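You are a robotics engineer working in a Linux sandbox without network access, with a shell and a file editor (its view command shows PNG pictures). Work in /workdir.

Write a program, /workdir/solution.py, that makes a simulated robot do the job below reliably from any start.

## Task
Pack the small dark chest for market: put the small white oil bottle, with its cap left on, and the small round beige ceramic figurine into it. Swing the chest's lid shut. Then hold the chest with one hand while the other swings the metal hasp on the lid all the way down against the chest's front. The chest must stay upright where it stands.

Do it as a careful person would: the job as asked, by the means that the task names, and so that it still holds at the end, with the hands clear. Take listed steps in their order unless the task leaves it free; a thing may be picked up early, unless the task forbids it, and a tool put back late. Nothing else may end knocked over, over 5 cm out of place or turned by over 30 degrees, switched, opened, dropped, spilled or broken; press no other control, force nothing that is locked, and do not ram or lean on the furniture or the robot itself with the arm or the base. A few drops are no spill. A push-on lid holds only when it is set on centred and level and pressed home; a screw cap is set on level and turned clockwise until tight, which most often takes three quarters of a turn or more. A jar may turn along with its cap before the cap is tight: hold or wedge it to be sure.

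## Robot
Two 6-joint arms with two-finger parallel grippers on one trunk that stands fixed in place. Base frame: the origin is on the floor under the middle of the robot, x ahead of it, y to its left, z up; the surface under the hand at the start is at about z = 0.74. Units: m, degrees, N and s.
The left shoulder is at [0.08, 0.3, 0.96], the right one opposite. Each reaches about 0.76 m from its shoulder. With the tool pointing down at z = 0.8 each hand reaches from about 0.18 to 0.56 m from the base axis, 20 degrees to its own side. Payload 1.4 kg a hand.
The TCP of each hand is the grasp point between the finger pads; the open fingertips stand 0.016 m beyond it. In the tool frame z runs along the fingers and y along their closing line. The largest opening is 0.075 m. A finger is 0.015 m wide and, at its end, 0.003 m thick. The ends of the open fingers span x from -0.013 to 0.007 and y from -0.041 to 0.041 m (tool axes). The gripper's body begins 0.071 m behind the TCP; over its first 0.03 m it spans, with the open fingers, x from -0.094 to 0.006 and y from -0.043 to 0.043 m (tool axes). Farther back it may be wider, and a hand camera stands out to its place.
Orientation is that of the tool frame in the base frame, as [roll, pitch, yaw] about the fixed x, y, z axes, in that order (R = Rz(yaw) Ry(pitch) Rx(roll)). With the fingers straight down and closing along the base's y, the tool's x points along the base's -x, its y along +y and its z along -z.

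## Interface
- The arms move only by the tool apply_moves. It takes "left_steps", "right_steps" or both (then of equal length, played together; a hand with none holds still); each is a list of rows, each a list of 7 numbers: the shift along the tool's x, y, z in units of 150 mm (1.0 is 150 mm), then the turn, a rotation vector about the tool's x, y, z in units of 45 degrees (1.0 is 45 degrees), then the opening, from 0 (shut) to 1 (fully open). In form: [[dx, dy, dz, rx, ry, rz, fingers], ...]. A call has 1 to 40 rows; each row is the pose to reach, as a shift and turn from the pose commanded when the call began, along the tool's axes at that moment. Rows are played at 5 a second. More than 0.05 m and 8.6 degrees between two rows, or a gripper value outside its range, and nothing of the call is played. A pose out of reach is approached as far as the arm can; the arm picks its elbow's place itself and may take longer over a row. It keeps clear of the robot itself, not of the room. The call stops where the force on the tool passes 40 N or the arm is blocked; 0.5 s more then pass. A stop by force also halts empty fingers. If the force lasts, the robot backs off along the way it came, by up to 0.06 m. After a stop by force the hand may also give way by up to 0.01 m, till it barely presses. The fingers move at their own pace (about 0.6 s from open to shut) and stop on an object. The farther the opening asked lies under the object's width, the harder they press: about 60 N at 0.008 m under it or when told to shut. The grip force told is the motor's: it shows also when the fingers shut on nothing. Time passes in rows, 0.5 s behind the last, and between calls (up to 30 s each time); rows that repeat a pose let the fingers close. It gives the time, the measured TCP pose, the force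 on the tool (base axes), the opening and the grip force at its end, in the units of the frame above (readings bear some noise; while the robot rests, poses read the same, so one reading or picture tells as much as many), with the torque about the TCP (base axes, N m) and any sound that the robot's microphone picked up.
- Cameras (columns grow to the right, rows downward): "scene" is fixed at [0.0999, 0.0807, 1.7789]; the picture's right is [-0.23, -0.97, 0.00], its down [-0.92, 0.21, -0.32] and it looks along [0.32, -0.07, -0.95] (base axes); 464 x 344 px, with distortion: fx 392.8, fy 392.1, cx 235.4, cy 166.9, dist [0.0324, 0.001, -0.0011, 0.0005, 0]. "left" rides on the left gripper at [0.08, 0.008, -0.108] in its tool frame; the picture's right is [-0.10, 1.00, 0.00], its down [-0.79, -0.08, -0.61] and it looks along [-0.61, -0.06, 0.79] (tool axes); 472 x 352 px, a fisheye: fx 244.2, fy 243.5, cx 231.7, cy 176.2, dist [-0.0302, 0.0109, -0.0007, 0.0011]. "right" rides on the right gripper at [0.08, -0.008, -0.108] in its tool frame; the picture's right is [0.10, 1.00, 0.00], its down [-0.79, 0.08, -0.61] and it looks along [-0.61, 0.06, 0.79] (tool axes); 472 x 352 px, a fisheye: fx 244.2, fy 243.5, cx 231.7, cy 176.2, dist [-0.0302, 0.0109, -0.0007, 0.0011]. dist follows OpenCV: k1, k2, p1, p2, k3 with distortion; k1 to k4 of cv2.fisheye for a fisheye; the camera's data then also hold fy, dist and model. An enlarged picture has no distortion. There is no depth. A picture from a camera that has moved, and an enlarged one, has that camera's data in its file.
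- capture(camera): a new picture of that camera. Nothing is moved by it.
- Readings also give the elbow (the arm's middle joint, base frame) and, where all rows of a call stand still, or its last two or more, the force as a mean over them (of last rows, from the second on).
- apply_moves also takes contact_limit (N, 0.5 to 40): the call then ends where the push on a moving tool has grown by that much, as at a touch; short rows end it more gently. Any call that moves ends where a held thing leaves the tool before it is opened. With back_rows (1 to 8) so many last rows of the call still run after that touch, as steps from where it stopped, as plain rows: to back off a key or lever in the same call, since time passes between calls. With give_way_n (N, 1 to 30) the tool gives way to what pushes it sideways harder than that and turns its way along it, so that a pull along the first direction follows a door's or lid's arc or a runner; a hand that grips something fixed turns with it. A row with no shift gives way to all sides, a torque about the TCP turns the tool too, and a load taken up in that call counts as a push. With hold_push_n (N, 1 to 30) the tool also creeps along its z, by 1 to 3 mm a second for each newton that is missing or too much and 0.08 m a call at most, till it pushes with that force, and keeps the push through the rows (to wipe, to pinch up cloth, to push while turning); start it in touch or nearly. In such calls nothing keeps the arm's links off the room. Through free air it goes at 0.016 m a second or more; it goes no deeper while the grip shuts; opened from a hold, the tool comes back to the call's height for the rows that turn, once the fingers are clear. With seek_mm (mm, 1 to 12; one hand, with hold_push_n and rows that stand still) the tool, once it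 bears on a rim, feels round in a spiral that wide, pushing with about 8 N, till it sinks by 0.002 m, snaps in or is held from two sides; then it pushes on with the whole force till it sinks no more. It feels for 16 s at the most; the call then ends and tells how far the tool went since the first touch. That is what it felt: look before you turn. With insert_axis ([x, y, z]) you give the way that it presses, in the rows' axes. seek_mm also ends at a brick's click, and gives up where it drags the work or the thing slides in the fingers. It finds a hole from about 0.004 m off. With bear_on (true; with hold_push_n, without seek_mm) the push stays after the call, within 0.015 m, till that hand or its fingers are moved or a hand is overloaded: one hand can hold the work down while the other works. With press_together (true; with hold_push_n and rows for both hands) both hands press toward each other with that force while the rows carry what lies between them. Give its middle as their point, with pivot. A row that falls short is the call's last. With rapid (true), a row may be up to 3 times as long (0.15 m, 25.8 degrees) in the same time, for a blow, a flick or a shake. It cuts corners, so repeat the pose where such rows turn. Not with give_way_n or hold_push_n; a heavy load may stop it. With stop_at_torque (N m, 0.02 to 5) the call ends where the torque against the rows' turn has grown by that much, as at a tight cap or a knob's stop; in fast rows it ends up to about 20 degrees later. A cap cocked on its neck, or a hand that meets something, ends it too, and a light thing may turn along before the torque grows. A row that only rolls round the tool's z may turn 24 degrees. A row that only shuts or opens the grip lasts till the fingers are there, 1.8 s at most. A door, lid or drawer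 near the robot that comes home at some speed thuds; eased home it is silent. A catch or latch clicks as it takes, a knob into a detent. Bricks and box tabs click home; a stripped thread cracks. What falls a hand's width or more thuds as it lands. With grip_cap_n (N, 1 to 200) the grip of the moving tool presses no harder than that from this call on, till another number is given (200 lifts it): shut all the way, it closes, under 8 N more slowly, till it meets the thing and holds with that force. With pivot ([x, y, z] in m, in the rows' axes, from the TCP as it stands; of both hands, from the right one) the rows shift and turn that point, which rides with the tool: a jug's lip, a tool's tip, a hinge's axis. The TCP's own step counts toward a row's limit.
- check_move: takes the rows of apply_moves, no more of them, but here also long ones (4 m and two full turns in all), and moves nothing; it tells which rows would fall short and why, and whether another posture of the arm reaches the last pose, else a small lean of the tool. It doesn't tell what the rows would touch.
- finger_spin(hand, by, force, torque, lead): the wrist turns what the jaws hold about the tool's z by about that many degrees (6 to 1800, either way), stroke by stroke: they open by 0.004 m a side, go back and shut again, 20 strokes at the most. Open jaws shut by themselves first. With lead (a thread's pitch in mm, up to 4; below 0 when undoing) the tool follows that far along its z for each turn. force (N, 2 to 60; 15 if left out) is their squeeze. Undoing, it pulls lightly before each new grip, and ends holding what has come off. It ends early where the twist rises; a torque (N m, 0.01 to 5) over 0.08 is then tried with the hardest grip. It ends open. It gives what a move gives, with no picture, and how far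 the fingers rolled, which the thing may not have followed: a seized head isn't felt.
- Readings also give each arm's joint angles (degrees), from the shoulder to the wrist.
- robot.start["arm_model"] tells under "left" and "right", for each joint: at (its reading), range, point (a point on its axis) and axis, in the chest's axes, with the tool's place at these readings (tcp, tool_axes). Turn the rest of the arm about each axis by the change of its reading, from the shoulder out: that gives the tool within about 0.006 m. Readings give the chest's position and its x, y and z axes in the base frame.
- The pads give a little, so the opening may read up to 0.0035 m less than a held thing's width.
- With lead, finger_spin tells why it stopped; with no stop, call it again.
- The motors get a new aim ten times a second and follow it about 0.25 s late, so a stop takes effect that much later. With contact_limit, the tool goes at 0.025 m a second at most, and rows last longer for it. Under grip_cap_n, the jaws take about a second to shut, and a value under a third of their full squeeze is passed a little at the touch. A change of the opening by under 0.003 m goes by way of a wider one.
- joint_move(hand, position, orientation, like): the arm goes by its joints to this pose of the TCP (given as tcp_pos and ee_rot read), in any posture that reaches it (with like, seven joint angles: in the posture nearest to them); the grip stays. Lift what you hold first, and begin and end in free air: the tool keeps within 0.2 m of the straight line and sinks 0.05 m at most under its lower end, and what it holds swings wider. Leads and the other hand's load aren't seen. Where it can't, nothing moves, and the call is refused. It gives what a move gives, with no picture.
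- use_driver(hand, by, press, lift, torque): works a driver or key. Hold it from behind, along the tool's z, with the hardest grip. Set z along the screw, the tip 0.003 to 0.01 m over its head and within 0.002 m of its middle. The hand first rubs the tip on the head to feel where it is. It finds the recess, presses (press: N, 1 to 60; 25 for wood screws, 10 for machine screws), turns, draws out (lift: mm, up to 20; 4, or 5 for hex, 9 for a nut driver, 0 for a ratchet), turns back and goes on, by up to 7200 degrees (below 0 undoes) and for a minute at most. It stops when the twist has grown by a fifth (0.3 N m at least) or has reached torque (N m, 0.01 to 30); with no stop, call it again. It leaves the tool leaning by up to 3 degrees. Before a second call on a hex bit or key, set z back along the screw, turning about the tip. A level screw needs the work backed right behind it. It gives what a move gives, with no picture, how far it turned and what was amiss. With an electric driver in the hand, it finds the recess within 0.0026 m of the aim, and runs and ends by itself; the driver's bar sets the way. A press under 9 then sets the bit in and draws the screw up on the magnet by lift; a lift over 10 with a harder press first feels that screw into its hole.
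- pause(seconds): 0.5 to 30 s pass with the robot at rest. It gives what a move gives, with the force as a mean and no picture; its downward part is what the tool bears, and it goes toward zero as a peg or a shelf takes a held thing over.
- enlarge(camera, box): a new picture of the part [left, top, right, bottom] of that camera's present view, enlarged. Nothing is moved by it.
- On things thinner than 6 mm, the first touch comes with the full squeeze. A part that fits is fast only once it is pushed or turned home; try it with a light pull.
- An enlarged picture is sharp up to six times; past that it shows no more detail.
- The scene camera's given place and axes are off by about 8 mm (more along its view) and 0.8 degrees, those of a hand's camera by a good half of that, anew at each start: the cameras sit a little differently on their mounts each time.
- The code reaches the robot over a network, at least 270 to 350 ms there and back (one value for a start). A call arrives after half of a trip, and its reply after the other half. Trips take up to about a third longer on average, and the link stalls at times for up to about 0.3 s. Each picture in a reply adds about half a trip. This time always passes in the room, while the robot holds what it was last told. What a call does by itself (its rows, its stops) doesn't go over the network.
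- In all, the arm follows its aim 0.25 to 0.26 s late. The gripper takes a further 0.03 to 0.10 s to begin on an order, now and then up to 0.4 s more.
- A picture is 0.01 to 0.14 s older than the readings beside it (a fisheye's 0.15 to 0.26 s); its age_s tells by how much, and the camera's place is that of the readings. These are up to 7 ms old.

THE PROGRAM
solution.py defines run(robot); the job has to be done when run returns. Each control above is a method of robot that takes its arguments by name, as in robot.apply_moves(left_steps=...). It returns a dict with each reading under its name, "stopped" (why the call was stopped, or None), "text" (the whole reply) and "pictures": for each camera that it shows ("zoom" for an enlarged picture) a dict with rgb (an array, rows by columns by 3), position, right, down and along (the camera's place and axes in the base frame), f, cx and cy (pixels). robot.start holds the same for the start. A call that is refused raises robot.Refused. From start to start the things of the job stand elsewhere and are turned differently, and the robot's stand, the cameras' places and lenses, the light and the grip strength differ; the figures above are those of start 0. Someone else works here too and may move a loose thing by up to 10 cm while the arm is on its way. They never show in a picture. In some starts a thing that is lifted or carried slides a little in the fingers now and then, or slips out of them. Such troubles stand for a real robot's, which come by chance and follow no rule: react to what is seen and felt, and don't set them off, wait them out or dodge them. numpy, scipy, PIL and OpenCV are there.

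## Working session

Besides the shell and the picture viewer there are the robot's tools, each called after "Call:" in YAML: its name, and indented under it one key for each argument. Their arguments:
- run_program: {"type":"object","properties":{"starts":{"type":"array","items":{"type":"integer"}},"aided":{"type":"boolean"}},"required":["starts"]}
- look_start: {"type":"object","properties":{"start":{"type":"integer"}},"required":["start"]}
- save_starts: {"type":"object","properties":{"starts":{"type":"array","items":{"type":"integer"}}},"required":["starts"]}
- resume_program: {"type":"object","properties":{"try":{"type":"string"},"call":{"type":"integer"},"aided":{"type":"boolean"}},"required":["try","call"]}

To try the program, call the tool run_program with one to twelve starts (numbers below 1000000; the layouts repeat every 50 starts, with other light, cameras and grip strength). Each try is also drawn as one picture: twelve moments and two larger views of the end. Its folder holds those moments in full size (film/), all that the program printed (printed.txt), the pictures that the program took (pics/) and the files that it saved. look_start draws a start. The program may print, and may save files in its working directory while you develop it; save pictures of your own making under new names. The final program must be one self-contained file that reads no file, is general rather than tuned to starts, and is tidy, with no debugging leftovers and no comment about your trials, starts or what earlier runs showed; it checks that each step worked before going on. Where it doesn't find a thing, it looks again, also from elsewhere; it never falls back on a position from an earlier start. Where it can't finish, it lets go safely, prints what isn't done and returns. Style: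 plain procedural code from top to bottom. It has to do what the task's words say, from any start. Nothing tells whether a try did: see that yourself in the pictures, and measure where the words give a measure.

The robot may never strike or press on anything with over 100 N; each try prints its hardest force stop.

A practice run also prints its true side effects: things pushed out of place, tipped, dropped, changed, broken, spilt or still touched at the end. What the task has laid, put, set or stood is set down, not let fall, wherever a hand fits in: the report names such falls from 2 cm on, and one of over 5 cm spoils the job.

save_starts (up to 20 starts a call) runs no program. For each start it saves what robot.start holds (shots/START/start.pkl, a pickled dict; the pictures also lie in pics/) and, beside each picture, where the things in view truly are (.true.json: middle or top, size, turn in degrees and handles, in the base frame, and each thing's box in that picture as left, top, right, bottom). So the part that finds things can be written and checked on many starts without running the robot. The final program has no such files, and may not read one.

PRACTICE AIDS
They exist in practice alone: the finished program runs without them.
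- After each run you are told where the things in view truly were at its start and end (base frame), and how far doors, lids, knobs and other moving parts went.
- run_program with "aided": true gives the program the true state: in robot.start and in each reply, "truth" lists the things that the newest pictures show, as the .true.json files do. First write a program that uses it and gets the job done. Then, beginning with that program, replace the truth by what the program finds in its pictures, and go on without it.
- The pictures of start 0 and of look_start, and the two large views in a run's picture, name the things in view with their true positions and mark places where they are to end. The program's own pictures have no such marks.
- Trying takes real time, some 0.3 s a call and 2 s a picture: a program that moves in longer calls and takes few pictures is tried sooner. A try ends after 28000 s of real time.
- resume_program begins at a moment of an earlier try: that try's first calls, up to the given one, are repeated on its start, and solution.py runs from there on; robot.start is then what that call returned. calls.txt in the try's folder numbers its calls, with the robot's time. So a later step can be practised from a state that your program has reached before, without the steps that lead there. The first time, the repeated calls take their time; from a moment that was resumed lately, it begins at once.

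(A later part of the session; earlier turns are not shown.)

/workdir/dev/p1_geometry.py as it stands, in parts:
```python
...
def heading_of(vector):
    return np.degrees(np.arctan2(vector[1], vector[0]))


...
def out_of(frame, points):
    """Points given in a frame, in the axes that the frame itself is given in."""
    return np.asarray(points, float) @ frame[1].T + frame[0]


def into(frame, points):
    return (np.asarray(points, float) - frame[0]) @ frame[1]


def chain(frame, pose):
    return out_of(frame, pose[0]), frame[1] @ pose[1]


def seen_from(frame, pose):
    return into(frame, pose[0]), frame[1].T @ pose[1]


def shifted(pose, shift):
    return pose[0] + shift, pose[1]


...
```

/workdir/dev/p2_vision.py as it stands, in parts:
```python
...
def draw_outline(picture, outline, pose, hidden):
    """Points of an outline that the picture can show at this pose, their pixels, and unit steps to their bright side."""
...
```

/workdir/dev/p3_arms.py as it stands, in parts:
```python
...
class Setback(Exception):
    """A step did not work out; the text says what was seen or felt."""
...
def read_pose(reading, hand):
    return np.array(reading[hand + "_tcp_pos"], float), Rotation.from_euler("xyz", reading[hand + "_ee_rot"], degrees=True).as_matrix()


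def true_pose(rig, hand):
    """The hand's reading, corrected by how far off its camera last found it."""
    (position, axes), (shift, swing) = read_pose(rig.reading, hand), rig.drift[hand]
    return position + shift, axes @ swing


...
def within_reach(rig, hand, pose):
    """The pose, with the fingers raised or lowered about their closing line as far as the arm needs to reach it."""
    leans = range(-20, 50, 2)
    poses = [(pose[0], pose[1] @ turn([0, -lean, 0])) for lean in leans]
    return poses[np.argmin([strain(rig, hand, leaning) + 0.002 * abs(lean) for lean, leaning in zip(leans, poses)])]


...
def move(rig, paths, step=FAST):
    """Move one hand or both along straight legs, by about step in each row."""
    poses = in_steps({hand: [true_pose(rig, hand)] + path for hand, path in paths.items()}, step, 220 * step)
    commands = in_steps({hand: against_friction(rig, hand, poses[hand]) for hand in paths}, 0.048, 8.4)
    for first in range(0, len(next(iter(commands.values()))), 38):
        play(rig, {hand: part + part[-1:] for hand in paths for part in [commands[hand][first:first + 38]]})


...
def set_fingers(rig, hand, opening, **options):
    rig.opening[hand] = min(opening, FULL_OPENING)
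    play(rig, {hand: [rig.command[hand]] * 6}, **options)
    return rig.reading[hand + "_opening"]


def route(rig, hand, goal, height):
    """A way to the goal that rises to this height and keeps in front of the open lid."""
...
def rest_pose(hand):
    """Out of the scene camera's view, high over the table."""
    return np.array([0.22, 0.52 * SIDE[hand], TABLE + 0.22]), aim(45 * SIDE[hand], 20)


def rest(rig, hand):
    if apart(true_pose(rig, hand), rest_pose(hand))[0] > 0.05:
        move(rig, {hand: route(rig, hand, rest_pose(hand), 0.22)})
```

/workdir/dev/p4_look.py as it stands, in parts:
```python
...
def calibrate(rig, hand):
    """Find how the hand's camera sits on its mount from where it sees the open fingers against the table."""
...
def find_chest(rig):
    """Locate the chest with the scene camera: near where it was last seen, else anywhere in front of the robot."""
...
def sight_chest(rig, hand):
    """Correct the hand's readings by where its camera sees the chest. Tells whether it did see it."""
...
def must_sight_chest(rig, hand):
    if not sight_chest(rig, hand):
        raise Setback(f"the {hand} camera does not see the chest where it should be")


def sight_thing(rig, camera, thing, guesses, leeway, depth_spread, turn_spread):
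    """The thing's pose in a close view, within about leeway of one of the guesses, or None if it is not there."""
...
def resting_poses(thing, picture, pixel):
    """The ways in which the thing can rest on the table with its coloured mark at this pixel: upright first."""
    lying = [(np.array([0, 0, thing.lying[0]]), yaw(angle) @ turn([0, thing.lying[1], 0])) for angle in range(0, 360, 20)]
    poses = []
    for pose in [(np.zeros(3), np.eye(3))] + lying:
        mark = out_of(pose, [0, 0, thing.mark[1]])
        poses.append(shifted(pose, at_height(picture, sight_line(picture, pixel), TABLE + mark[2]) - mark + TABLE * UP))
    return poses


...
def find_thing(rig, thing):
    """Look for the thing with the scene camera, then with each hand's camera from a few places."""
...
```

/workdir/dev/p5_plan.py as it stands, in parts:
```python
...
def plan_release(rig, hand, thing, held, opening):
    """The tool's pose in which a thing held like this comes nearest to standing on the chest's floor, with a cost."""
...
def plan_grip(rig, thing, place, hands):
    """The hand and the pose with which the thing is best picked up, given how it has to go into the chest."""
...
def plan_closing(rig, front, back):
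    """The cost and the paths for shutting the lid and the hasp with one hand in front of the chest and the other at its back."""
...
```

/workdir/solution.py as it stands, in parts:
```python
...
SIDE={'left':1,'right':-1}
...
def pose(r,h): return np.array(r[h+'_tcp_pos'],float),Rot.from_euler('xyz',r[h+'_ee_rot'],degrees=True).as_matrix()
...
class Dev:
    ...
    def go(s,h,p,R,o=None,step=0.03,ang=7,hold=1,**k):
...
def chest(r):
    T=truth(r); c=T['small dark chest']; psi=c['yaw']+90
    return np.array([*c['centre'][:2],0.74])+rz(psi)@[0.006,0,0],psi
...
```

```bash
cd /workdir; cat dev/base.py; cat dev/x6.py; cat dev/x5.py; ls runs; cat shots/0/pics/000_scene.true.json | head -80
```

```text
import numpy as np, pickle, cv2
from scipy.spatial.transform import Rotation as Rot
SIDE={'left':1,'right':-1}
def rot(v): return Rot.from_rotvec(v).as_matrix()
def rotvec(R): return Rot.from_matrix(R).as_rotvec()
def rz(a): return rot([0,0,np.radians(a)])
def ry(a): return rot([0,np.radians(a),0])
def rx(a): return rot([np.radians(a),0,0])
DOWN=np.diag([-1.,1.,-1.])
def aim(heading,tilt,roll=0): return rz(heading)@ry(-tilt)@DOWN@rz(roll)
def pose(r,h): return np.array(r[h+'_tcp_pos'],float),Rot.from_euler('xyz',r[h+'_ee_rot'],degrees=True).as_matrix()
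L1,L2,L3=0.2639,0.2523,0.0741
def ik(h,p,R):
    s=SIDE[h]
    W=p+R@np.array([-0.044,0,-0.166])-np.array([0.06,0.3*s,0.9602])
    az=np.degrees(np.arctan2(W[1],W[0]))
    A=rz(-az)@R
    z=A[:,2]
    side=np.degrees(np.arcsin(np.clip(z[1],-1,1)))
    pit=np.degrees(np.arctan2(z[0],z[2]))%360
    r=np.hypot(W[0],W[1])-0.02-L3*np.sin(np.radians(pit)); u=W[2]-L3*np.cos(np.radians(pit))
    d=np.hypot(r,u)
    c=(d*d-L1*L1-L2*L2)/(2*L1*L2)
    if abs(c)>1: return None
    b=np.arccos(c)
    q2=np.degrees(np.arctan2(r,u)-np.arctan2(L2*np.sin(b),L1+L2*np.cos(b)))
    q4=np.degrees(b)+13.76
    M=(ry(pit)@rx(-side)).T@A
    ro=np.degrees(np.arctan2(M[1,0],M[0,0]))
    return np.array([-s*az,q2,0,q4,pit-q2-q4,90+s*side,-s*ro])
class Dev:
    def __init__(s,robot):
        s.rb=robot; s.r=robot.start; s.log=[('start',{},robot.start)]
        s.cmd={h:pose(s.r,h) for h in SIDE}; s.open={h:1. for h in SIDE}
    def call(s,name,**k):
        r=getattr(s.rb,name)(**k); s.log.append((name,k,r))
        if 'left_tcp_pos' in r: s.r=r
        return r
    def save(s): pickle.dump(s.log,open('log.pkl','wb'))
    def go(s,h,p,R,o=None,step=0.03,ang=7,hold=1,**k):
        p=np.array(p,float); p0,R0=s.cmd[h]
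        if o is not None: s.open[h]=o
        d=R0.T@(p-p0); w=rotvec(R0.T@R)
        n=int(max(1,np.ceil(np.linalg.norm(d)/step),np.ceil(np.degrees(np.linalg.norm(w))/ang)))
        n=min(n,40-hold)
        rows=[[*(d*f/0.15),*(w*f/np.radians(45)),s.open[h]] for f in [*(np.arange(1,n+1)/n),*[1]*hold]]
        r=s.call('apply_moves',**{h+'_steps':np.array(rows).tolist()},**k)
        s.cmd[h]=(p,R)
        pm,Rm=pose(r,h)
        q=ik(h,p,R)
        print(len(s.log)-1,h,'to',p.round(3),'err mm',((pm-p)*1000).round(1),'deg',np.degrees(rotvec(Rm@R.T)).round(1),'F',r[h+'_wrist_force'],'q',r[h+'_joint angles'],'ik',None if q is None else q.round(1),r['stopped'])
        return r
    def zoom(s,cam,X,size,pic=None):
        pic=pic or s.call('capture',camera=cam)['pictures'][cam]
        u,v=project(pic,X); w=size/np.linalg.norm(np.array(X)-pic['position'])*pic['f']
        H,Wd=pic['rgb'].shape[:2]
        return s.call('enlarge',camera=cam,box=[int(max(0,u-w)),int(max(0,v-w*.75)),int(min(Wd,u+w)),int(min(H,v+w*.75))])
def project(pic,X):
    d=(np.asarray(X,float)-pic['position'])@np.array([pic['right'],pic['down'],pic['along']]).T
    x,y,z=d[...,0],d[...,1],d[...,2]
    k=pic.get('dist')
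    if pic.get('model')=='fisheye':
        r=np.hypot(x,y)+1e-12; t=np.arctan2(r,z); t2=t*t
        g=t*(1+t2*(k[0]+t2*(k[1]+t2*(k[2]+t2*k[3]))))/r
        x,y=x*g,y*g
    else:
        x,y=x/z,y/z
        if k is not None:
            r2=x*x+y*y; g=1+r2*(k[0]+r2*(k[1]+r2*k[4]))
            x,y=x*g+2*k[2]*x*y+k[3]*(r2+2*x*x),y*g+k[2]*(r2+2*y*y)+2*k[3]*x*y
    return np.stack([pic['cx']+pic['f']*x,pic['cy']+pic.get('fy',pic['f'])*y],-1)
def truth(r): return {t['name']:t for t in r['truth']}
def chest(r):
    T=truth(r); c=T['small dark chest']; psi=c['yaw']+90
    return np.array([*c['centre'][:2],0.74])+rz(psi)@[0.006,0,0],psi
def lidp(f,h,v,a):
    a=np.radians(a); return np.array([.05-f*np.cos(a)+h*np.sin(a),v,.136+f*np.sin(a)+h*np.cos(a)])
def state(r):
    T=truth(r); c=T['small dark chest']
    return (T.get('chest lid',{}).get('now'),T.get('chest hasp',{}).get('now'),c['centre'],c['yaw'],c['tilt'],[l for l in r['text'].split('\n') if 'sound' in l or 'heard' in l])
def run(robot):
    D=Dev(robot); T=truth(robot.start); S=robot.start['pictures']['scene']
    C,psi=chest(robot.start)
    W=lambda X:C+rz(psi)@X
    rng=np.random.default_rng(1)
    try:
        for h in SIDE:
            s=SIDE[h]
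            D.go(h,[0.22,0.52*s,0.95],aim(45*s,20))
        D.zoom('scene',C+[0.02,0,0.1],0.2,S)
        D.zoom('scene',T['small oil bottle']['centre'],0.1,S)
        D.zoom('scene',T['cream hen figurine']['centre'],0.1,S)
        for h in SIDE:
            s=SIDE[h]
            D.go(h,[0.36,0.3*s,0.98],aim(0,35))
            for hd,t,dist,z,ro in ((60,30,.16,.22,0),(45,50,.17,.2,0),(30,30,.13,.23,0),(15,60,.14,.22,0),(0,35,.12,.22,0),(0,35,.08,.22,0),(0,35,.04,.22,0),(0,45,.10,.22,0),(0,75,.13,.25,0),(30,80,.15,.25,0),(30,45,.15,.15,0),(60,45,.15,.17,0),(60,70,.17,.22,0),(65,70,.17,.22,40),(65,70,.17,.22,-40),(60,30,.16,.22,0)):
                R=aim(psi-s*hd,t,ro); p=W(rz(-s*hd)@[-dist,0,z])
                q=ik(h,p,R)
                if q is None or q[3]<25 or q[3]>170 or abs(q[4])>85 or abs(q[5]-90)>85 or abs(q[6])>115: continue
                D.go(h,p,R,hold=2)
                D.call('capture',camera=h)
            D.go(h,[0.36,0.3*s,0.98],aim(0,35))
            for n in (['small oil bottle'] if s<0 else ['cream hen figurine']):
                O=np.array(T[n]['centre']); hd=np.degrees(np.arctan2(O[1]-.3*s,O[0]-.06))
                for t,z,b in ((35,.92,.05),(35,.88,.03),(35,.85,.01)):
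                    D.go(h,np.array([O[0],O[1],z])-rz(hd)@[b,0,0],aim(hd,t),hold=2)
                    D.zoom(h,O,0.07)
                D.go(h,np.array([O[0],O[1],.95])-rz(hd)@[b,0,0],aim(hd,40))
            D.go(h,[0.22,0.52*s,0.95],aim(45*s,20))
    finally: D.save()
def run(robot):
    D=Dev(robot); D.open['right']=0
    r=D.call('capture',camera='scene'); S=r['pictures']['scene']
    C,psi=chest(r); h='right'
    W=lambda X:C+rz(psi)@X
    try:
        R=aim(psi+35,50)
        tip=lambda X,R:W(X)-R@[-0.016,0,0.005]
        D.go(h,tip([-.10,0,.097],R),R)
        for u in np.arange(-.085,-.055,.004):
            r=D.go(h,tip([u,0,.097],R),R,step=0.004,hold=2)
            print('##',round(u,3),state(r),r[h+'_wrist_force'],((pose(r,h)[0]-D.cmd[h][0])*1000).round(1))
        D.zoom(h,C+[-0.05,0,0.12],0.06)
        D.go(h,tip([-.10,0,.097],R),R)
        C,psi=chest(D.call('capture',camera='scene'))
        RL=aim(psi-50,40)
        D.go('left',[0.4,0.2,0.98],aim(-30,40),o=0)
        D.go('left',W([0.005,0.01,.22]),RL)
        for z in (.19,.18,.17,.16):
            r=D.go('left',W([0.005,0.01,z]),RL,step=0.005,hold=2)
            print('## hold',z,state(r),r['left_wrist_force'],((pose(r,'left')[0]-D.cmd['left'][0])*1000).round(1))
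        for u in np.arange(-.085,-.035,.004):
            r=D.go(h,tip([u,0,.097],R),R,step=0.004,hold=2)
            print('##',round(u,3),state(r),r[h+'_wrist_force'],((pose(r,h)[0]-D.cmd[h][0])*1000).round(1),r['left_wrist_force'])
        D.zoom(h,C+[-0.05,0,0.12],0.06)
        D.go(h,tip([-.11,0,.097],R),R)
        D.zoom(h,C+[-0.05,0,0.12],0.06)
        print('##',state(D.r))
    finally: D.save()
002_start1
004_start0
005_start0
006_start0
007_start2
008_start2
009_start2
010_start11
010_start13
010_start39
010_start7
{"time_s": 0.0, "things": [{"name": "cream hen figurine", "centre": [0.372, 0.266, 0.777], "size": [0.055, 0.055, 0.075], "yaw": -150.0, "tilt": 0, "foot_top_z": [0.74, 0.815], "box": [136, 207, 158, 228]}, {"name": "small dark chest", "centre": [0.425, 0.097, 0.807], "size": [0.14, 0.112, 0.135], "yaw": -97.0, "tilt": 0, "foot_top_z": [0.74, 0.875], "box": [172, 147, 234, 205]}, {"name": "small oil bottle", "centre": [0.432, -0.106, 0.781], "size": [0.03, 0.03, 0.083], "yaw": -90.0, "tilt": 0, "foot_top_z": [0.74, 0.823], "box": [272, 158, 285, 173]}, {"name": "chest lid", "centre": [0.509, 0.087, 0.922], "moves": "turns", "axis": [0.12, 0.99, 0.0], "pivot": [0.481, 0.09, 0.876], "now": 100.0, "shut_open": [0.0, 100.0], "box": [165, 113, 229, 152]}, {"name": "chest hasp", "centre": [0.53, 0.084, 1.0], "moves": "turns", "axis": [0.12, 0.99, 0.0], "pivot": [0.508, 0.087, 0.977], "now": 120.0, "shut_open": [0.0, 120.0], "box": [188, 99, 201, 123]}, {"name": "lid", "centre": [0.432, -0.106, 0.818], "size": [0.024, 0.024, 0.016], "yaw": -90.0, "tilt": 0, "foot_top_z": [0.81, 0.826], "box": [275, 153, 285, 164]}, {"name": "wire bow", "centre": [0.648, 0.3, 0.75], "size": [0.3, 0.13, 0.022], "yaw": -90.0, "tilt": 1, "foot_top_z": [0.739, 0.762], "box": [94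, 99, 171, 150]}, {"name": "marker pen", "centre": [0.63, -0.206, 0.749], "size": [0.135, 0.02, 0.018], "yaw": -82.0, "tilt": 0, "foot_top_z": [0.74, 0.758], "box": [271, 88, 315, 108]}, {"name": "front end fondant slice", "centre": [0.41, 0.735, 0.784], "size": [0.125, 0.04, 0.065], "yaw": -90.0, "tilt": 0, "foot_top_z": [0.752, 0.817]}, {"name": "second fondant slice", "centre": [0.45, 0.735, 0.784], "size": [0.125, 0.04, 0.065], "yaw": -90.0, "tilt": 0, "foot_top_z": [0.752, 0.817]}]}
```

View /workdir/start0/pics/000_scene.png

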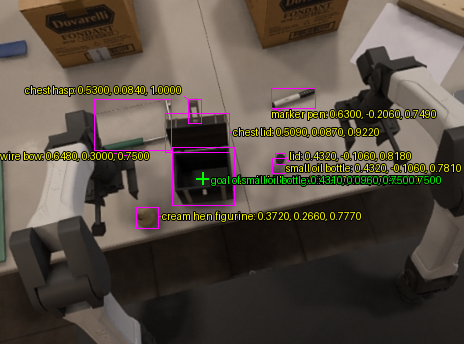

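```bash
cd /workdir; cat > dev/p6_job.py <<'EOF'


# ---------------------------------------------------------------- the job

def get_ready(rig):
    """Clear the scene camera's view, find the chest and learn how the hands' cameras sit."""
    move(rig, {hand: [shifted(true_pose(rig, hand), (TABLE + 0.2 - true_pose(rig, hand)[0][2]) * UP), rest_pose(hand)] for hand in SIDE})
    find_chest(rig)
    for hand in SIDE:
        calibrate(rig, hand)


def pick_up(rig, thing):
    place = find_thing(rig, thing)
    rig.seen[thing.name] = thing, place
    hand, grip = plan_grip(rig, thing, place, SIDE)
    rig.opening[hand] = thing.grip_width + CLEARANCE
    move(rig, {hand: route(rig, hand, within_reach(rig, hand, shifted(grip, 0.09 * UP)), 0.2)})
    sight_chest(rig, hand)
    place = sight_thing(rig, hand, thing, [place], 0.035, 0.008, (2, 2, 8))
    if place is None:
        raise Setback(f"the {thing.name} is no longer where it was seen")
    place = place[0], np.eye(3)
    rig.seen[thing.name] = thing, place
    _, grip = plan_grip(rig, thing, place, [hand])
    for height in (0.035, 0.0):
        go(rig, hand, [shifted(grip, height * UP)], CARRY)
        seen = sight_thing(rig, hand, thing, [place], 0.015, 0.005, 3)
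        if seen is None:
            raise Setback(f"the {thing.name} is no longer where it was seen")
        grip, place = shifted(grip, out_of(seen, [0, 0, thing.grip_height]) - out_of(place, [0, 0, thing.grip_height])), seen
    go(rig, hand, [grip], SLOW, 0.002)
    held = seen_from(true_pose(rig, hand), place)
    width = set_fingers(rig, hand, 0.0, grip_cap_n=GRIP_FORCE)
    note('gripped', width, held[0] * 1000, held[1][:, 2])  # DEV
    if abs(width - thing.grip_width) > 0.009:
        set_fingers(rig, hand, thing.grip_width + CLEARANCE)
        raise Setback(f"the fingers closed to {1000 * width:.0f} mm, which does not fit the {thing.name}")
    rig.load = SimpleNamespace(hand=hand, thing=thing, pose=shifted(held, [0, -out_of(held, [0, 0, thing.grip_height])[1], 0]))
    move(rig, {hand: [shifted(grip, 0.03 * UP)]}, SLOW)
    check_load(rig)


def check_load(rig):
    """Make sure that the fingers still hold their thing, and see how it now sits in them."""
    load = rig.load
    if rig.reading[load.hand + "_opening"] < 0.004:
        rig.load = None
        raise Setback(f"the {load.thing.name} has slipped out of the fingers")
    tool = true_pose(rig, load.hand)
    seen = sight_thing(rig, load.hand, load.thing, [chain(tool, load.pose)], 0.008, 0.006, 6)
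    if seen is not None:
        note('held', (seen_from(tool, seen)[0] - load.pose[0]) * 1000, seen_from(tool, seen)[1][:, 2], rig.reading[load.hand + "_opening"])  # DEV
        load.pose = seen_from(tool, seen)


def put_in(rig):
    hand, thing = rig.load.hand, rig.load.thing
    width = rig.reading[hand + "_opening"]
    _, release = plan_release(rig, hand, thing, rig.load.pose, width)
    base = chain(release, rig.load.pose)[0][2] - TABLE
    above = shifted(release, (RIM + 0.03 - base) * UP)
    move(rig, {hand: route(rig, hand, above, above[0][2] - TABLE)}, CARRY)
    must_sight_chest(rig, hand)
    check_load(rig)
    _, release = plan_release(rig, hand, thing, rig.load.pose, width)
    note('release', into(rig.chest, chain(release, rig.load.pose)[0]) * 1000, heading_of(release[1][:, 2]), np.degrees(np.arccos(-release[1][2, 2])))  # DEV
    for height in (RIM + 0.015 - base, 0.07, 0.03, 0.012):
        go(rig, hand, [shifted(release, height * UP)], 0.01, 0.003)
        sight_chest(rig, hand)
    go(rig, hand, [release], SLOW, 0.003)
    sight_chest(rig, hand)  # DEV
    set_fingers(rig, hand, rig.reading[hand + "_opening"] + RELEASE)
    rig.seen[thing.name], rig.load = (thing, chain(release, rig.load.pose)), None
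    move(rig, {hand: [shifted(release, 0.1 * UP)]}, 0.01)
    sight_chest(rig, hand)  # DEV
    rest(rig, hand)


def pack(rig, thing):
    if rig.load is None:
        find_chest(rig)
        pick_up(rig, thing)
    put_in(rig)
    find_chest(rig)  # DEV


def choose_roles(rig):
    plan = min((plan_closing(rig, *hands) for hands in (("right", "left"), ("left", "right"))), key=lambda plan: plan.cost)
    note('roles', plan.front, plan.costs)  # DEV
    return plan


def along_chest(rig, pose, shift):
    return shifted(pose, rig.chest[1] @ shift)


def shut_lid(rig):
    find_chest(rig)
    plan = choose_roles(rig)
    front, back = plan.front, plan.back
    for hand, first, shifts in ((back, plan.push[0], ([0.01, 0.1 * SIDE[back], 0.02], [0.01, 0.04 * SIDE[back], 0.0])),
                                (front, plan.lower[0], ([-0.06, 0.03 * SIDE[front], 0.0],))):
        rig.opening[hand] = 0.0
        for shift in shifts:
            staging = within_reach(rig, hand, along_chest(rig, first, shift))
            move(rig, {hand: route(rig, hand, staging, 0.2) if shift is shifts[0] else [staging]})
            must_sight_chest(rig, hand)
        go(rig, hand, [first], CARRY)
    move(rig, {back: plan.push[1:], front: plan.lower[1:len(plan.push)]}, SLOW)
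    move(rig, {back: [along_chest(rig, plan.push[-1], [0.02, 0.1 * SIDE[back], 0.02])]})
    move(rig, {front: plan.lower[len(plan.push):]}, SLOW)
    rig.lid = 0.0
    move(rig, {front: [within_reach(rig, front, along_chest(rig, plan.lower[-1], [-0.05, 0.03 * SIDE[front], 0]))]})
    must_sight_chest(rig, front)
    for hand in SIDE:
        rest(rig, hand)
    find_chest(rig)


def swing_hasp(rig):
    plan = choose_roles(rig)
    front, back = plan.front, plan.back
    rig.opening[back] = FULL_OPENING
    move(rig, {back: route(rig, back, plan.hold[0], 0.22)})
    must_sight_chest(rig, back)
    go(rig, back, plan.hold[1:2], CARRY)
    sight_chest(rig, back)
    move(rig, {front: route(rig, front, within_reach(rig, front, along_chest(rig, plan.swing[0], [-0.03, 0, 0])), 0.22)})
    must_sight_chest(rig, front)
    go(rig, front, plan.swing[:1], CARRY)
    sight_chest(rig, front)
    go(rig, back, plan.hold[2:3], SLOW)
    move(rig, {back: plan.hold[3:]}, SLOW)
    note('hold', (true_pose(rig, back)[0] - plan.hold[3][0]) * 1000)  # DEV
    move(rig, {front: plan.swing[1:]}, SLOW)
    go(rig, front, plan.press[:2], CARRY)
    sight_chest(rig, front)
    go(rig, front, plan.press[1:2], SLOW, 0.002)
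    move(rig, {front: plan.press[2:]}, 0.004)
    note('press', (true_pose(rig, front)[0] - plan.press[2][0]) * 1000)  # DEV
    move(rig, {front: plan.press[1:2]}, CARRY)
    sight_chest(rig, front)  # DEV
    move(rig, {back: plan.hold[1::-1]}, CARRY)
    for hand in SIDE:
        rest(rig, hand)
    find_chest(rig)


def back_off(rig):
    """After a setback, take the hands up and out of the way; one that carries something stays high near the chest."""
    for hand in SIDE:
        if rig.load and rig.load.hand == hand:
            move(rig, {hand: [shifted(true_pose(rig, hand), (TABLE + 0.25 - true_pose(rig, hand)[0][2]) * UP)]}, CARRY)
        elif rig.chest is not None:
            rest(rig, hand)


def run(robot):
    robot = watched(robot)  # DEV
    rig = SimpleNamespace(robot=robot, reading=robot.start, chest=None, lid=LID_OPEN, seen={}, load=None,
                          command={hand: read_pose(robot.start, hand) for hand in SIDE},
                          opening={hand: FULL_OPENING for hand in SIDE},
                          drift={hand: (np.zeros(3), np.eye(3)) for hand in SIDE},
                          mount={hand: (np.zeros(3), np.eye(3)) for hand in SIDE})
    robot.rig = rig  # DEV
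    steps = [("finding the chest", get_ready, ()), ("packing the bottle", pack, (BOTTLE,)), ("packing the figurine", pack, (FIGURINE,)),
             ("shutting the lid", shut_lid, ()), ("swinging the hasp down", swing_hasp, ())]
    for number, (name, step, arguments) in enumerate(steps):
        note('=====', name)  # DEV
        for attempt in range(2):
            try:
                if attempt:
                    back_off(rig)
                step(rig, *arguments)
                break
            except (Setback, robot.Refused) as setback:
                print(f"{name}: {setback}")
                note('!!!!!', name, str(setback))  # DEV
        else:
            print("Not done:", ", ".join(name for name, _, _ in steps[number:]))
            return
    print("Done.")
EOF
cat > dev/tail.py <<'EOF'


import pickle, time
DEV = SimpleNamespace(n=0, shown=0, log=[], state=None, t=0.0)
def fmt(a):
    if isinstance(a, (tuple, list)): return '(' + ' '.join(fmt(x) for x in a) + ')'
    if isinstance(a, np.ndarray): return '[' + ' '.join(('%.1f' if abs(a).max() > 2 else '%.3f') % x for x in a.ravel()) + ']'
    if isinstance(a, (float, np.floating)): return '%.3g' % a
    return str(a)
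def note(*a):
    open('notes.txt', 'a').write('%d t%.0f ' % (DEV.n, DEV.t) + ' '.join(fmt(x) for x in a) + '\n')
def show(pic, outline, pose, hidden):
    im = (255 * (pic['rgb'] / 255.) ** .65).astype('uint8')
    if hidden is not None: im[hidden, 0] = np.minimum(255, im[hidden, 0].astype(int) + 30)
    if pose is not None:
        for p in draw_outline(pic, outline, pose, hidden)[1]: cv2.circle(im, tuple(np.round(p * 8).astype(int)), 7, (0, 255, 0), -1, cv2.LINE_AA, 3)
    cv2.putText(im, str(DEV.n), (4, 20), 0, .7, (255, 255, 0), 2)
    cv2.imwrite('v%03d.jpg' % DEV.n, im[..., ::-1])
class watched:
    def __init__(s, robot):
        s.rb = robot; s.start = robot.start; s.Refused = robot.Refused; s.rig = None; s.T = {}; s.last = {}
        s.keep('start', {}, robot.start)
    def keep(s, name, k, r):
        state = None if s.rig is None else {a: b for a, b in vars(s.rig).items() if a not in ('robot', 'reading')}
        pickle.dump((DEV.n, name, k, r, state), open('log.pkl', 'ab'))
        DEV.t = r.get('time', DEV.t)
        for l in r.get('text', '').split('\n'):
            if 'heard' in l: note('SOUND', l)
        if r.get('stopped'): note('STOP', r['stopped'])
        s.T.update({t['name']: t for t in r.get('truth', [])})
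        if 'small dark chest' in s.T:
            c = s.T['small dark chest']; R = yaw(c['yaw'] + 90); C = (np.array([*c['centre'][:2], TABLE]) + R @ [0.006, 0, 0], R)
            now = {'chest': '%s yaw %s tilt %s' % (fmt(C[0] * 1000), c['yaw'] + 90, c['tilt'])}
            for n, key in (('small oil bottle', 'bottle'), ('cream hen figurine', 'fig')):
                if n in s.T: now[key] = '%s tilt %s' % (fmt(into(C, s.T[n]['centre']) * 1000), s.T[n]['tilt'])
            for n in ('chest lid', 'chest hasp'):
                if n in s.T: now[n[6:]] = str(s.T[n]['now'])
            new = {a: b for a, b in now.items() if s.last.get(a) != b}; s.last = now
            if new: note('      TRUTH', *[a + ' ' + b for a, b in new.items()])
    def __getattr__(s, name):
        def call(**k):
            r = getattr(s.rb, name)(**k); DEV.n += 1; s.keep(name, k, r)
            return r
        return call
EOF
cat > build.py <<'EOF'
import glob,sys
src=''.join(open(f).read() for f in sorted(glob.glob('/workdir/dev/p[0-9]_*.py')))
if sys.argv[1:]==['final']: src=''.join(l for l in src.splitlines(True) if not l.rstrip().endswith('# DEV'))
else: src+=open('/workdir/dev/tail.py').read()
compile(src,'solution.py','exec'); open('/workdir/solution.py','w').write(src); print(len(src.splitlines()),'lines')
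EOF
python3 build.py
```

```text
1047 lines
```

Call:
run_program:
  starts: [0]
  aided: true

```text
start 0: the program ran to its end; ended at 133 s after 99 calls; force stops 0; side effects: none; picture: runs/011_start0/film.png
truly, at the start (base frame, m): cream hen figurine middle [0.372, 0.266, 0.777], turned -150.0 degrees; small dark chest middle [0.425, 0.097, 0.807], turned -97.0 degrees; small oil bottle middle [0.432, -0.106, 0.781], turned -90.0 degrees; chest lid middle [0.509, 0.087, 0.922], turned to 100.0 degrees (shut 0.0, open 100.0); chest hasp middle [0.53, 0.084, 1.0], turned to 120.0 degrees (shut 0.0, open 120.0); lid middle [0.432, -0.106, 0.818], turned -90.0 degrees; wire bow middle [0.648, 0.3, 0.75], turned -90.0 degrees; marker pen middle [0.63, -0.206, 0.749], turned -82.0 degrees; front end fondant slice middle [0.41, 0.735, 0.784], turned -90.0 degrees; second fondant slice middle [0.45, 0.735, 0.784], turned -90.0 degrees
truly, at the end (base frame, m): cream hen figurine middle [0.372, 0.266, 0.777], turned -150.0 degrees; small dark chest middle [0.425, 0.097, 0.807], turned -97.0 degrees; small oil bottle middle [0.432, -0.106, 0.781], turned -90.0 degrees; chest lid middle [0.509, 0.087, 0.922], turned to 100.0 degrees (shut 0.0, open 100.0); chest hasp middle [0.53, 0.084, 1.0], turned to 120.0 degrees (shut 0.0, open 120.0); front end fondant slice middle [0.41, 0.735, 0.784], turned -90.0 degrees; second fondant slice middle [0.45, 0.735, 0.784], turned -90.0 degrees; kitchen scale middle [0.44, -0.735, 0.749], turned -90.0 degrees; third fondant slice middle [0.49, 0.735, 0.784], turned -90.0 degrees; green plastic board middle [0.49, 0.735, 0.746], turned -90.0 degrees; rear end fondant slice middle [0.53,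 0.735, 0.784], turned -90.0 degrees
truly, parts that move: chest lid turns from 0 (shut) to 100 (open) degrees: 100 at the start, 100 to 100 on the way, 100 at the end; chest hasp turns from 0 (shut) to 120 (open) degrees: 120 at the start, 120 to 120 on the way, 120 at the end; kitchen scale tare button slides from 0 (shut) to 2 (open) mm: -0 at the start, -0 to -0 on the way, -0 at the end
packing the bottle: the bottle is not to be seen on the table
packing the bottle: the bottle is not to be seen on the table
Not done: packing the bottle, packing the figurine, shutting the lid, swinging the hasp down
```

```bash
cd /workdir/runs/011_start0; ls; cat notes.txt | head -70; cat calls.txt | head -30
```

```text
calls.txt
film
film.png
log.pkl
notes.txt
pics
printed.txt
solution.py
v006.jpg
v007.jpg
v008.jpg
v009.jpg
v010.jpg
v011.jpg
v013.jpg
v015.jpg
v016.jpg
v017.jpg
v018.jpg
v019.jpg
v020.jpg
v023.jpg
v025.jpg
v026.jpg
v027.jpg
v028.jpg
v029.jpg
v030.jpg
v033.jpg
v035.jpg
v036.jpg
v037.jpg
v038.jpg
v039.jpg
v040.jpg
v043.jpg
v045.jpg
v046.jpg
v047.jpg
v048.jpg
v049.jpg
v050.jpg
v054.jpg
v055.jpg
v056.jpg
v057.jpg
v058.jpg
v059.jpg
v061.jpg
v063.jpg
v064.jpg
v065.jpg
v066.jpg
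v067.jpg
v068.jpg
v071.jpg
v073.jpg
v074.jpg
v075.jpg
v076.jpg
v077.jpg
v078.jpg
v081.jpg
v083.jpg
v084.jpg
v085.jpg
v086.jpg
v087.jpg
v088.jpg
v091.jpg
v093.jpg
v094.jpg
v095.jpg
v096.jpg
v097.jpg
v098.jpg
0 t0       TRUTH chest [431.0 96.3 740.0] yaw -7.0 tilt 0 bottle [25.7 -200.6 41.0] tilt 0 fig [-79.2 161.3 37.0] tilt 0 lid 100.0 hasp 120.0
0 t0 ===== finding the chest
3 t3 scene chest [0.417 0.089 0.740] -6.96 0.86
3 t3 mount left [1.6 2.0 -5.3] 0.956
3 t3 mount right [2.7 0.5 4.7] 1
3 t3 ===== packing the bottle
4 t3 scene chest [0.417 0.089 0.740] -6.95 0.859
6 t3 sight bottle scene None 0 0
7 t3 sight bottle scene None 0 0
8 t3 sight bottle scene None 0 0
9 t3 sight bottle scene ([324.9 -40.4 1501.7] [0.718 0.696 -0.002]) 0.611 11
10 t3 sight bottle scene None 0 0
11 t3 sight bottle scene None 0 0
13 t16 sight chest left [-16.4 -3.1 6.6] [-2.5 -2.1 -2.3] 0.91 163
15 t16 sight bottle left None 0 0
16 t16 sight bottle left None 0 0
17 t16 sight bottle left None 0 0
18 t16 sight bottle left None 0 0
19 t16 sight bottle left None 0 0
20 t16 sight bottle left None 0 0
23 t30 sight chest right [-16.4 -10.1 2.9] [-0.835 0.543 -0.806] 0.871 148
25 t30 sight bottle right None 0 0
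26 t30 sight bottle right None 0 0
27 t30 sight bottle right None 0 0
28 t30 sight bottle right None 0 0
29 t30 sight bottle right None 0 0
30 t30 sight bottle right None 0 0
33 t44 sight chest left [1.4 2.9 -6.0] [-0.737 -1.117 0.267] 0.598 138
35 t44 sight bottle left None 0 0
36 t44 sight bottle left None 0 0
37 t44 sight bottle left None 0 0
38 t44 sight bottle left None 0 0
39 t44 sight bottle left None 0 0
40 t44 sight bottle left None 0 0
43 t58 sight chest right [-1.4 0.8 -3.0] [1.397 -0.632 0.217] 0.7 182
45 t58 sight bottle right None 0 0
46 t58 sight bottle right None 0 0
47 t58 sight bottle right None 0 0
48 t58 sight bottle right None 0 0
49 t58 sight bottle right None 0 0
50 t58 sight bottle right None 0 0
51 t68 !!!!! packing the bottle the bottle is not to be seen on the table
52 t68 scene chest [0.417 0.089 0.740] -6.96 0.858
54 t68 sight bottle scene None 0 0
55 t68 sight bottle scene None 0 0
56 t68 sight bottle scene None 0 0
57 t68 sight bottle scene None 0 0
58 t68 sight bottle scene ([288.3 27.0 1494.2] [0.999 0.054 -0.000]) 0.317 16.2
59 t68 sight bottle scene None 0 0
61 t78 sight chest left [-0.6 -4.9 6.4] [0.923 1.245 -0.283] 0.863 140
63 t78 sight bottle left None 0 0
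64 t78 sight bottle left None 0 0
65 t78 sight bottle left None 0 0
66 t78 sight bottle left None 0 0
67 t78 sight bottle left None 0 0
68 t78 sight bottle left None 0 0
71 t93 sight chest right [1.483 -1.273 1.815] [-1.180 0.518 -0.233] 0.843 151
73 t93 sight bottle right None 0 0
74 t93 sight bottle right None 0 0
75 t93 sight bottle right None 0 0
76 t93 sight bottle right None 0 0
77 t93 sight bottle right None 0 0
78 t93 sight bottle right None 0 0
81 t108 sight chest left [1.0 5.3 -6.1] [-0.877 -1.088 0.218] 0.614 141
83 t108 sight bottle left None 0 0
84 t108 sight bottle left None 0 0
85 t108 sight bottle left None 0 0
86 t108 sight bottle left None 0 0
87 t108 sight bottle left None 0 0
88 t108 sight bottle left None 0 0
1 3.3 s apply_moves
2 3.7 s capture
3 6.3 s enlarge
4 7.0 s enlarge
5 7.5 s capture
6 8.2 s enlarge
7 8.8 s enlarge
8 9.5 s enlarge
9 10.2 s enlarge
10 11.3 s enlarge
11 11.9 s enlarge
12 16.1 s apply_moves
13 16.5 s capture
14 17.3 s capture
15 17.9 s enlarge
16 18.6 s enlarge
17 19.2 s enlarge
18 19.9 s enlarge
19 20.5 s enlarge
20 21.2 s enlarge
21 25.4 s apply_moves
22 30.5 s apply_moves
23 30.8 s capture
24 31.6 s capture
25 32.2 s enlarge
26 32.9 s enlarge
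27 33.5 s enlarge
28 34.3 s enlarge
29 34.9 s enlarge
30 35.6 s enlarge
```

```bash
cd /workdir; sed -i 's/TABLE + mark\[2\]) - mark + TABLE \* UP))/TABLE + mark[2]) - mark))/' dev/p4_look.py; python3 build.py
```

```text
1047 lines
```

Call:
run_program:
  starts: [0]
  aided: true

```text
start 0: the program ran to its end; ended at 219 s after 99 calls; force stops 0; side effects: none; picture: runs/012_start0/film.png
truly, at the start (base frame, m): cream hen figurine middle [0.372, 0.266, 0.777], turned -150.0 degrees; small dark chest middle [0.425, 0.097, 0.807], turned -97.0 degrees; small oil bottle middle [0.432, -0.106, 0.781], turned -90.0 degrees; chest lid middle [0.509, 0.087, 0.922], turned to 100.0 degrees (shut 0.0, open 100.0); chest hasp middle [0.53, 0.084, 1.0], turned to 120.0 degrees (shut 0.0, open 120.0); lid middle [0.432, -0.106, 0.818], turned -90.0 degrees; wire bow middle [0.648, 0.3, 0.75], turned -90.0 degrees; marker pen middle [0.63, -0.206, 0.749], turned -82.0 degrees; front end fondant slice middle [0.41, 0.735, 0.784], turned -90.0 degrees; second fondant slice middle [0.45, 0.735, 0.784], turned -90.0 degrees
truly, at the end (base frame, m): small dark chest middle [0.426, 0.099, 0.807], turned -99.0 degrees; chest lid middle [0.432, 0.098, 0.896], turned to -0.0 degrees (shut 0.0, open 100.0); chest hasp middle [0.351, 0.11, 0.902], turned to 117.2 degrees (shut 0.0, open 120.0); wire bow middle [0.648, 0.3, 0.75], turned -90.0 degrees; kitchen scale middle [0.44, -0.735, 0.749], turned -90.0 degrees
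truly, parts that move: chest lid turns from 0 (shut) to 100 (open) degrees: 100 at the start, -0 to 100 on the way, -0 at the end; chest hasp turns from 0 (shut) to 120 (open) degrees: 120 at the start, 117.2 to 120 on the way, 117.2 at the end; kitchen scale tare button slides from 0 (shut) to 2 (open) mm: -0 at the start, -0 to -0 on the way, -0 at the end; taped carton front flap turns from 0 (shut) to 150 (open) degrees: -0 at the start, -0 to -0 on the way, -0 at the end
swinging the hasp down: the left camera does not see the chest where it should be
swinging the hasp down: the left camera does not see the chest where it should be
Not done: swinging the hasp down
```

```bash
cd /workdir/runs/012_start0; cat notes.txt
```

```text
0 t0       TRUTH chest [431.0 96.3 740.0] yaw -7.0 tilt 0 bottle [25.7 -200.6 41.0] tilt 0 fig [-79.2 161.3 37.0] tilt 0 lid 100.0 hasp 120.0
0 t0 ===== finding the chest
3 t3 scene chest [0.417 0.089 0.740] -6.96 0.864
3 t3 mount left [1.6 2.0 -5.3] 0.956
3 t3 mount right [2.7 0.5 4.7] 1
3 t3 ===== packing the bottle
4 t3 scene chest [0.417 0.089 0.740] -6.95 0.858
6 t3 sight bottle scene ([414.8 -112.6 741.7] [0.013 0.008 1.000]) 0.517 35.2
6 t3 plan grip bottle left 0.0079 [-50.2 54.3 48.6 53.0 6.6 -14.5] -34.3 25
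8 t19 sight chest left [-5.1 -7.0 -0.5] [-2.6 2.9 -2.3] 0.735 45.6
9 t19 sight bottle left ([421.4 -113.2 734.5] [0.086 -0.008 0.996]) 0.495 39.6
9 t19 plan grip bottle left 0.00785 [-50.3 55.7 47.2 53.2 11.4 -15.6] -33.8 25
10 t23 go left [0.6 0.5 3.1] 0.398 0
11 t23 sight bottle left ([425.1 -112.5 736.3] [0.097 -0.016 0.995]) 0.491 42.2
14 t28 go left [1.9 -1.0 2.1] 0.621 2
15 t28 sight bottle left ([426.1 -113.2 738.0] [0.122 -0.035 0.992]) 0.462 40.2
19 t34 go left [-0.889 0.711 -0.544] 0.334 2
20 t37       TRUTH bottle [25.7 -200.6 42.0] tilt 0
20 t37 gripped 0.0226 [36.7 -3.1 71.3] [-0.525 0.038 -0.850]
21 t39       TRUTH bottle [23.5 -198.9 60.0] tilt 1
22 t39 sight bottle left ([425.2 -111.1 758.2] [0.062 0.005 0.998]) 0.394 24.8
22 t39 held [1.0 -0.1 3.4] [-0.452 0.041 -0.891] 0.0226
23 t48       TRUTH bottle [-1.6 -35.7 211.0] tilt 7
24 t48 sight chest left [-8.8 -8.4 4.1] [-3.4 -4.3 -0.2] 0.722 57
25 t48       TRUTH bottle [-1.6 -35.7 212.0] tilt 7
25 t48 sight bottle left ([416.1 48.5 907.9] [-0.112 -0.029 0.993]) 0.481 31.3
25 t48 held [3.4 1.9 -0.7] [-0.530 0.010 -0.848] 0.0226
25 t48 release [-0.0 -39.0 8.0] -96 32
26 t51       TRUTH bottle [-1.2 -30.6 192.0] tilt 6
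26 t51 go left [-0.491 1.194 -0.865] 0.49 0
27 t51 sight chest left [-0.046 0.075 -0.875] [-0.285 -0.618 0.476] 0.687 60.5
28 t55       TRUTH bottle [-2.2 -30.8 121.0] tilt 6
28 t55 go left [-0.737 0.868 -1.140] 0.37 0
29 t55       TRUTH bottle [-2.2 -30.8 120.0] tilt 6
29 t55 sight chest left [-0.5 7.5 6.1] [-0.2 2.3 -0.8] 0.589 55.3
30 t58       TRUTH bottle [0.4 -35.5 73.0] tilt 5
31 t59       TRUTH bottle [2.5 -36.2 75.0] tilt 6
31 t59 go left [0.685 0.260 -1.143] 0.185 1
32 t59 sight chest left [1.0 2.0 -3.8] [1.3 -2.8 2.8] 0.351 26.3
33 t61       TRUTH bottle [1.6 -37.4 58.0] tilt 6
33 t61 go left [-0.515 -0.640 -0.743] 0.211 0
34 t61 sight chest left [6.6 -2.5 -3.3] [0.0 1.7 2.4] 0.48 26.4
35 t64       TRUTH bottle [2.7 -38.2 49.0] tilt 6
35 t64 go left [0.4 -0.3 2.5] 0.477 0
36 t64 sight chest left [1.5 -1.5 -3.3] [0.422 -1.660 -0.477] 0.485 26.7
37 t67       TRUTH chest [429.0 96.3 740.0] yaw -7.0 tilt 0 bottle [4.3 -43.1 48.0] tilt 0 fig [-77.2 161.5 37.0] tilt 0
39 t70 sight chest left [2.6 -2.3 -4.2] [-0.5 -2.6 0.5] 0.725 69.6
41 t77 scene chest [0.415 0.089 0.740] -6.79 0.859
41 t77 ===== packing the figurine
42 t77 scene chest [0.415 0.089 0.740] -6.79 0.862
44 t77 sight figurine scene ([358.0 259.9 735.2] [0.007 0.004 1.000]) 0.798 49.5
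44 t77 plan grip figurine left 0.0169 [-4.2 10.9 127.8 14.2 -2.3 0.1] -7.66 30
46 t91 sight chest left [-4.5 6.7 1.2] [-3.2 0.8 -1.1] 0.742 156
47 t91 sight figurine left ([358.6 262.2 740.6] [0.017 -0.003 1.000]) 0.854 78.6
47 t91 plan grip figurine left 0.0152 [-7.3 11.7 127.1 13.6 2.7 -2.6] -7.21 30
48 t97 go left [-1.215 0.624 -1.320] 0.593 0
49 t97 sight figurine left ([359.1 262.3 741.0] [0.007 -0.001 1.000]) 0.66 66
50 t99 go left [-0.876 0.234 -1.576] 0.116 0
51 t99 sight figurine left ([358.4 262.5 740.5] [0.041 -0.005 0.999]) 0.627 64.6
52 t101 go left [-1.009 -0.464 -1.330] 0.614 0
53 t104       TRUTH fig [-76.1 160.7 38.0] tilt 0
53 t104 gripped 0.0253 [26.0 0.6 53.6] [-0.527 0.000 -0.850]
54 t106       TRUTH fig [-84.2 160.7 63.0] tilt 1
55 t106       TRUTH fig [-83.2 160.8 63.0] tilt 1
55 t106 sight figurine left ([351.7 263.2 767.3] [0.027 0.001 1.000]) 0.639 50.5
55 t106 held [3.2 -0.6 -0.7] [-0.509 0.003 -0.861] 0.0253
56 t113       TRUTH fig [0.6 3.8 196.0] tilt 2
57 t113 sight chest left [-4.4 -5.1 -1.9] [-0.502 1.369 0.347] 0.84 76.4
58 t113 sight figurine left ([413.0 94.3 898.6] [-0.028 0.007 1.000]) 0.269 22.9
58 t113 release [8.6 12.0 22.4] -6.49 34.6
59 t116       TRUTH fig [3.2 15.2 179.0] tilt 3
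60 t118       TRUTH fig [8.4 13.9 186.0] tilt 4
60 t118 go left [-0.017 -0.140 0.345] 0.362 1
61 t118 sight chest left [1.017 1.754 0.097] [0.003 -0.036 0.233] 0.841 77.4
62 t121       TRUTH fig [4.3 14.4 125.0] tilt 4
63 t122       TRUTH fig [5.7 11.5 126.0] tilt 4
63 t122 go left [-1.2 -0.4 -2.5] 0.26 1
64 t122 sight chest left [0.536 0.516 -0.064] [-0.020 0.191 -0.092] 0.865 99.5
65 t125       TRUTH fig [3.5 13.3 86.0] tilt 4
66 t126       TRUTH fig [6.7 11.6 86.0] tilt 4
66 t126 go left [-0.1 -0.2 -2.1] 0.249 1
67 t126 sight chest left [0.327 -0.188 1.115] [0.198 0.150 0.011] 0.854 106
68 t128       TRUTH fig [4.6 12.4 66.0] tilt 4
69 t129       TRUTH fig [5.7 11.5 68.0] tilt 4
69 t129 go left [-0.537 -0.758 -1.652] 0.311 1
70 t129 sight chest left [0.070 0.090 -0.789] [0.066 0.382 0.066] 0.8 103
71 t132       TRUTH fig [4.7 11.4 56.0] tilt 5
71 t132 go left [-1.6 0.5 -2.4] 0.276 0
72 t132 sight chest left [-0.294 -0.892 0.095] [-0.083 -0.292 -0.249] 0.919 109
73 t134       TRUTH fig [8.7 11.9 44.0] tilt 0
75 t138 sight chest left [-0.697 -0.248 -0.469] [-0.401 -0.495 0.075] 0.754 94.9
77 t144 scene chest [0.415 0.089 0.740] -6.81 0.861
77 t144 ===== shutting the lid
78 t144 scene chest [0.415 0.089 0.740] -6.81 0.862
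78 t144 roles right {'push': np.float64(0.001), 'hold': np.float64(0.01), 'lower': np.float64(0.0), 'swing': np.float64(0.0), 'press': np.float64(0.0)}
80 t154 sight chest left [2.9 10.1 4.0] [-1.1 -3.6 2.4] 0.615 56
82 t156 sight chest left [-0.1 -3.6 0.1] [0.090 0.222 -0.368] 0.684 50
83 t159 go left [-0.5 -0.6 -2.8] 0.679 0
85 t165 sight chest right [-10.5 -14.5 -4.9] [-1.3 1.0 2.1] 0.603 54.3
86 t168 go right [0.915 0.212 -0.238] 0.0896 0
87 t174       TRUTH fig [7.7 11.8 44.0] tilt 0 lid 44.1
88 t176       TRUTH fig [8.7 11.9 44.0] tilt 0
89 t183 SOUND heard: thud
89 t183       TRUTH chest [430.0 96.3 740.0] yaw -7.0 tilt 0 bottle [3.3 -43.2 48.0] tilt 0 fig [7.7 11.8 44.0] tilt 0 lid -0.0
91 t184 sight chest right [-1.1 2.0 -3.9] [-0.563 -1.255 -1.139] 0.612 80.2
93 t198 SOUND heard: thud
93 t198       TRUTH chest [431.9 98.1 740.0] yaw -9.0 tilt 0 bottle [4.8 -42.8 48.0] tilt 0 fig [8.4 11.4 44.0] tilt 0 hasp 117.2
94 t198 scene chest [0.418 0.091 0.740] -8.97 0.922
94 t198 ===== swinging the hasp down
94 t198 roles right {'push': np.float64(0.001), 'hold': np.float64(0.012), 'lower': np.float64(0.0), 'swing': np.float64(0.0), 'press': np.float64(0.0)}
96 t205 sight chest left [0.7 1.4 -2.5] [0.164 -0.252 1.139] 0.895 34
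96 t205 !!!!! swinging the hasp down the left camera does not see the chest where it should be
97 t212 roles right {'push': np.float64(0.001), 'hold': np.float64(0.012), 'lower': np.float64(0.0), 'swing': np.float64(0.0), 'press': np.float64(0.0)}
99 t218 sight chest left [0.3 2.2 -2.3] [-0.877 -0.722 1.094] 0.865 32
99 t218 !!!!! swinging the hasp down the left camera does not see the chest where it should be
```

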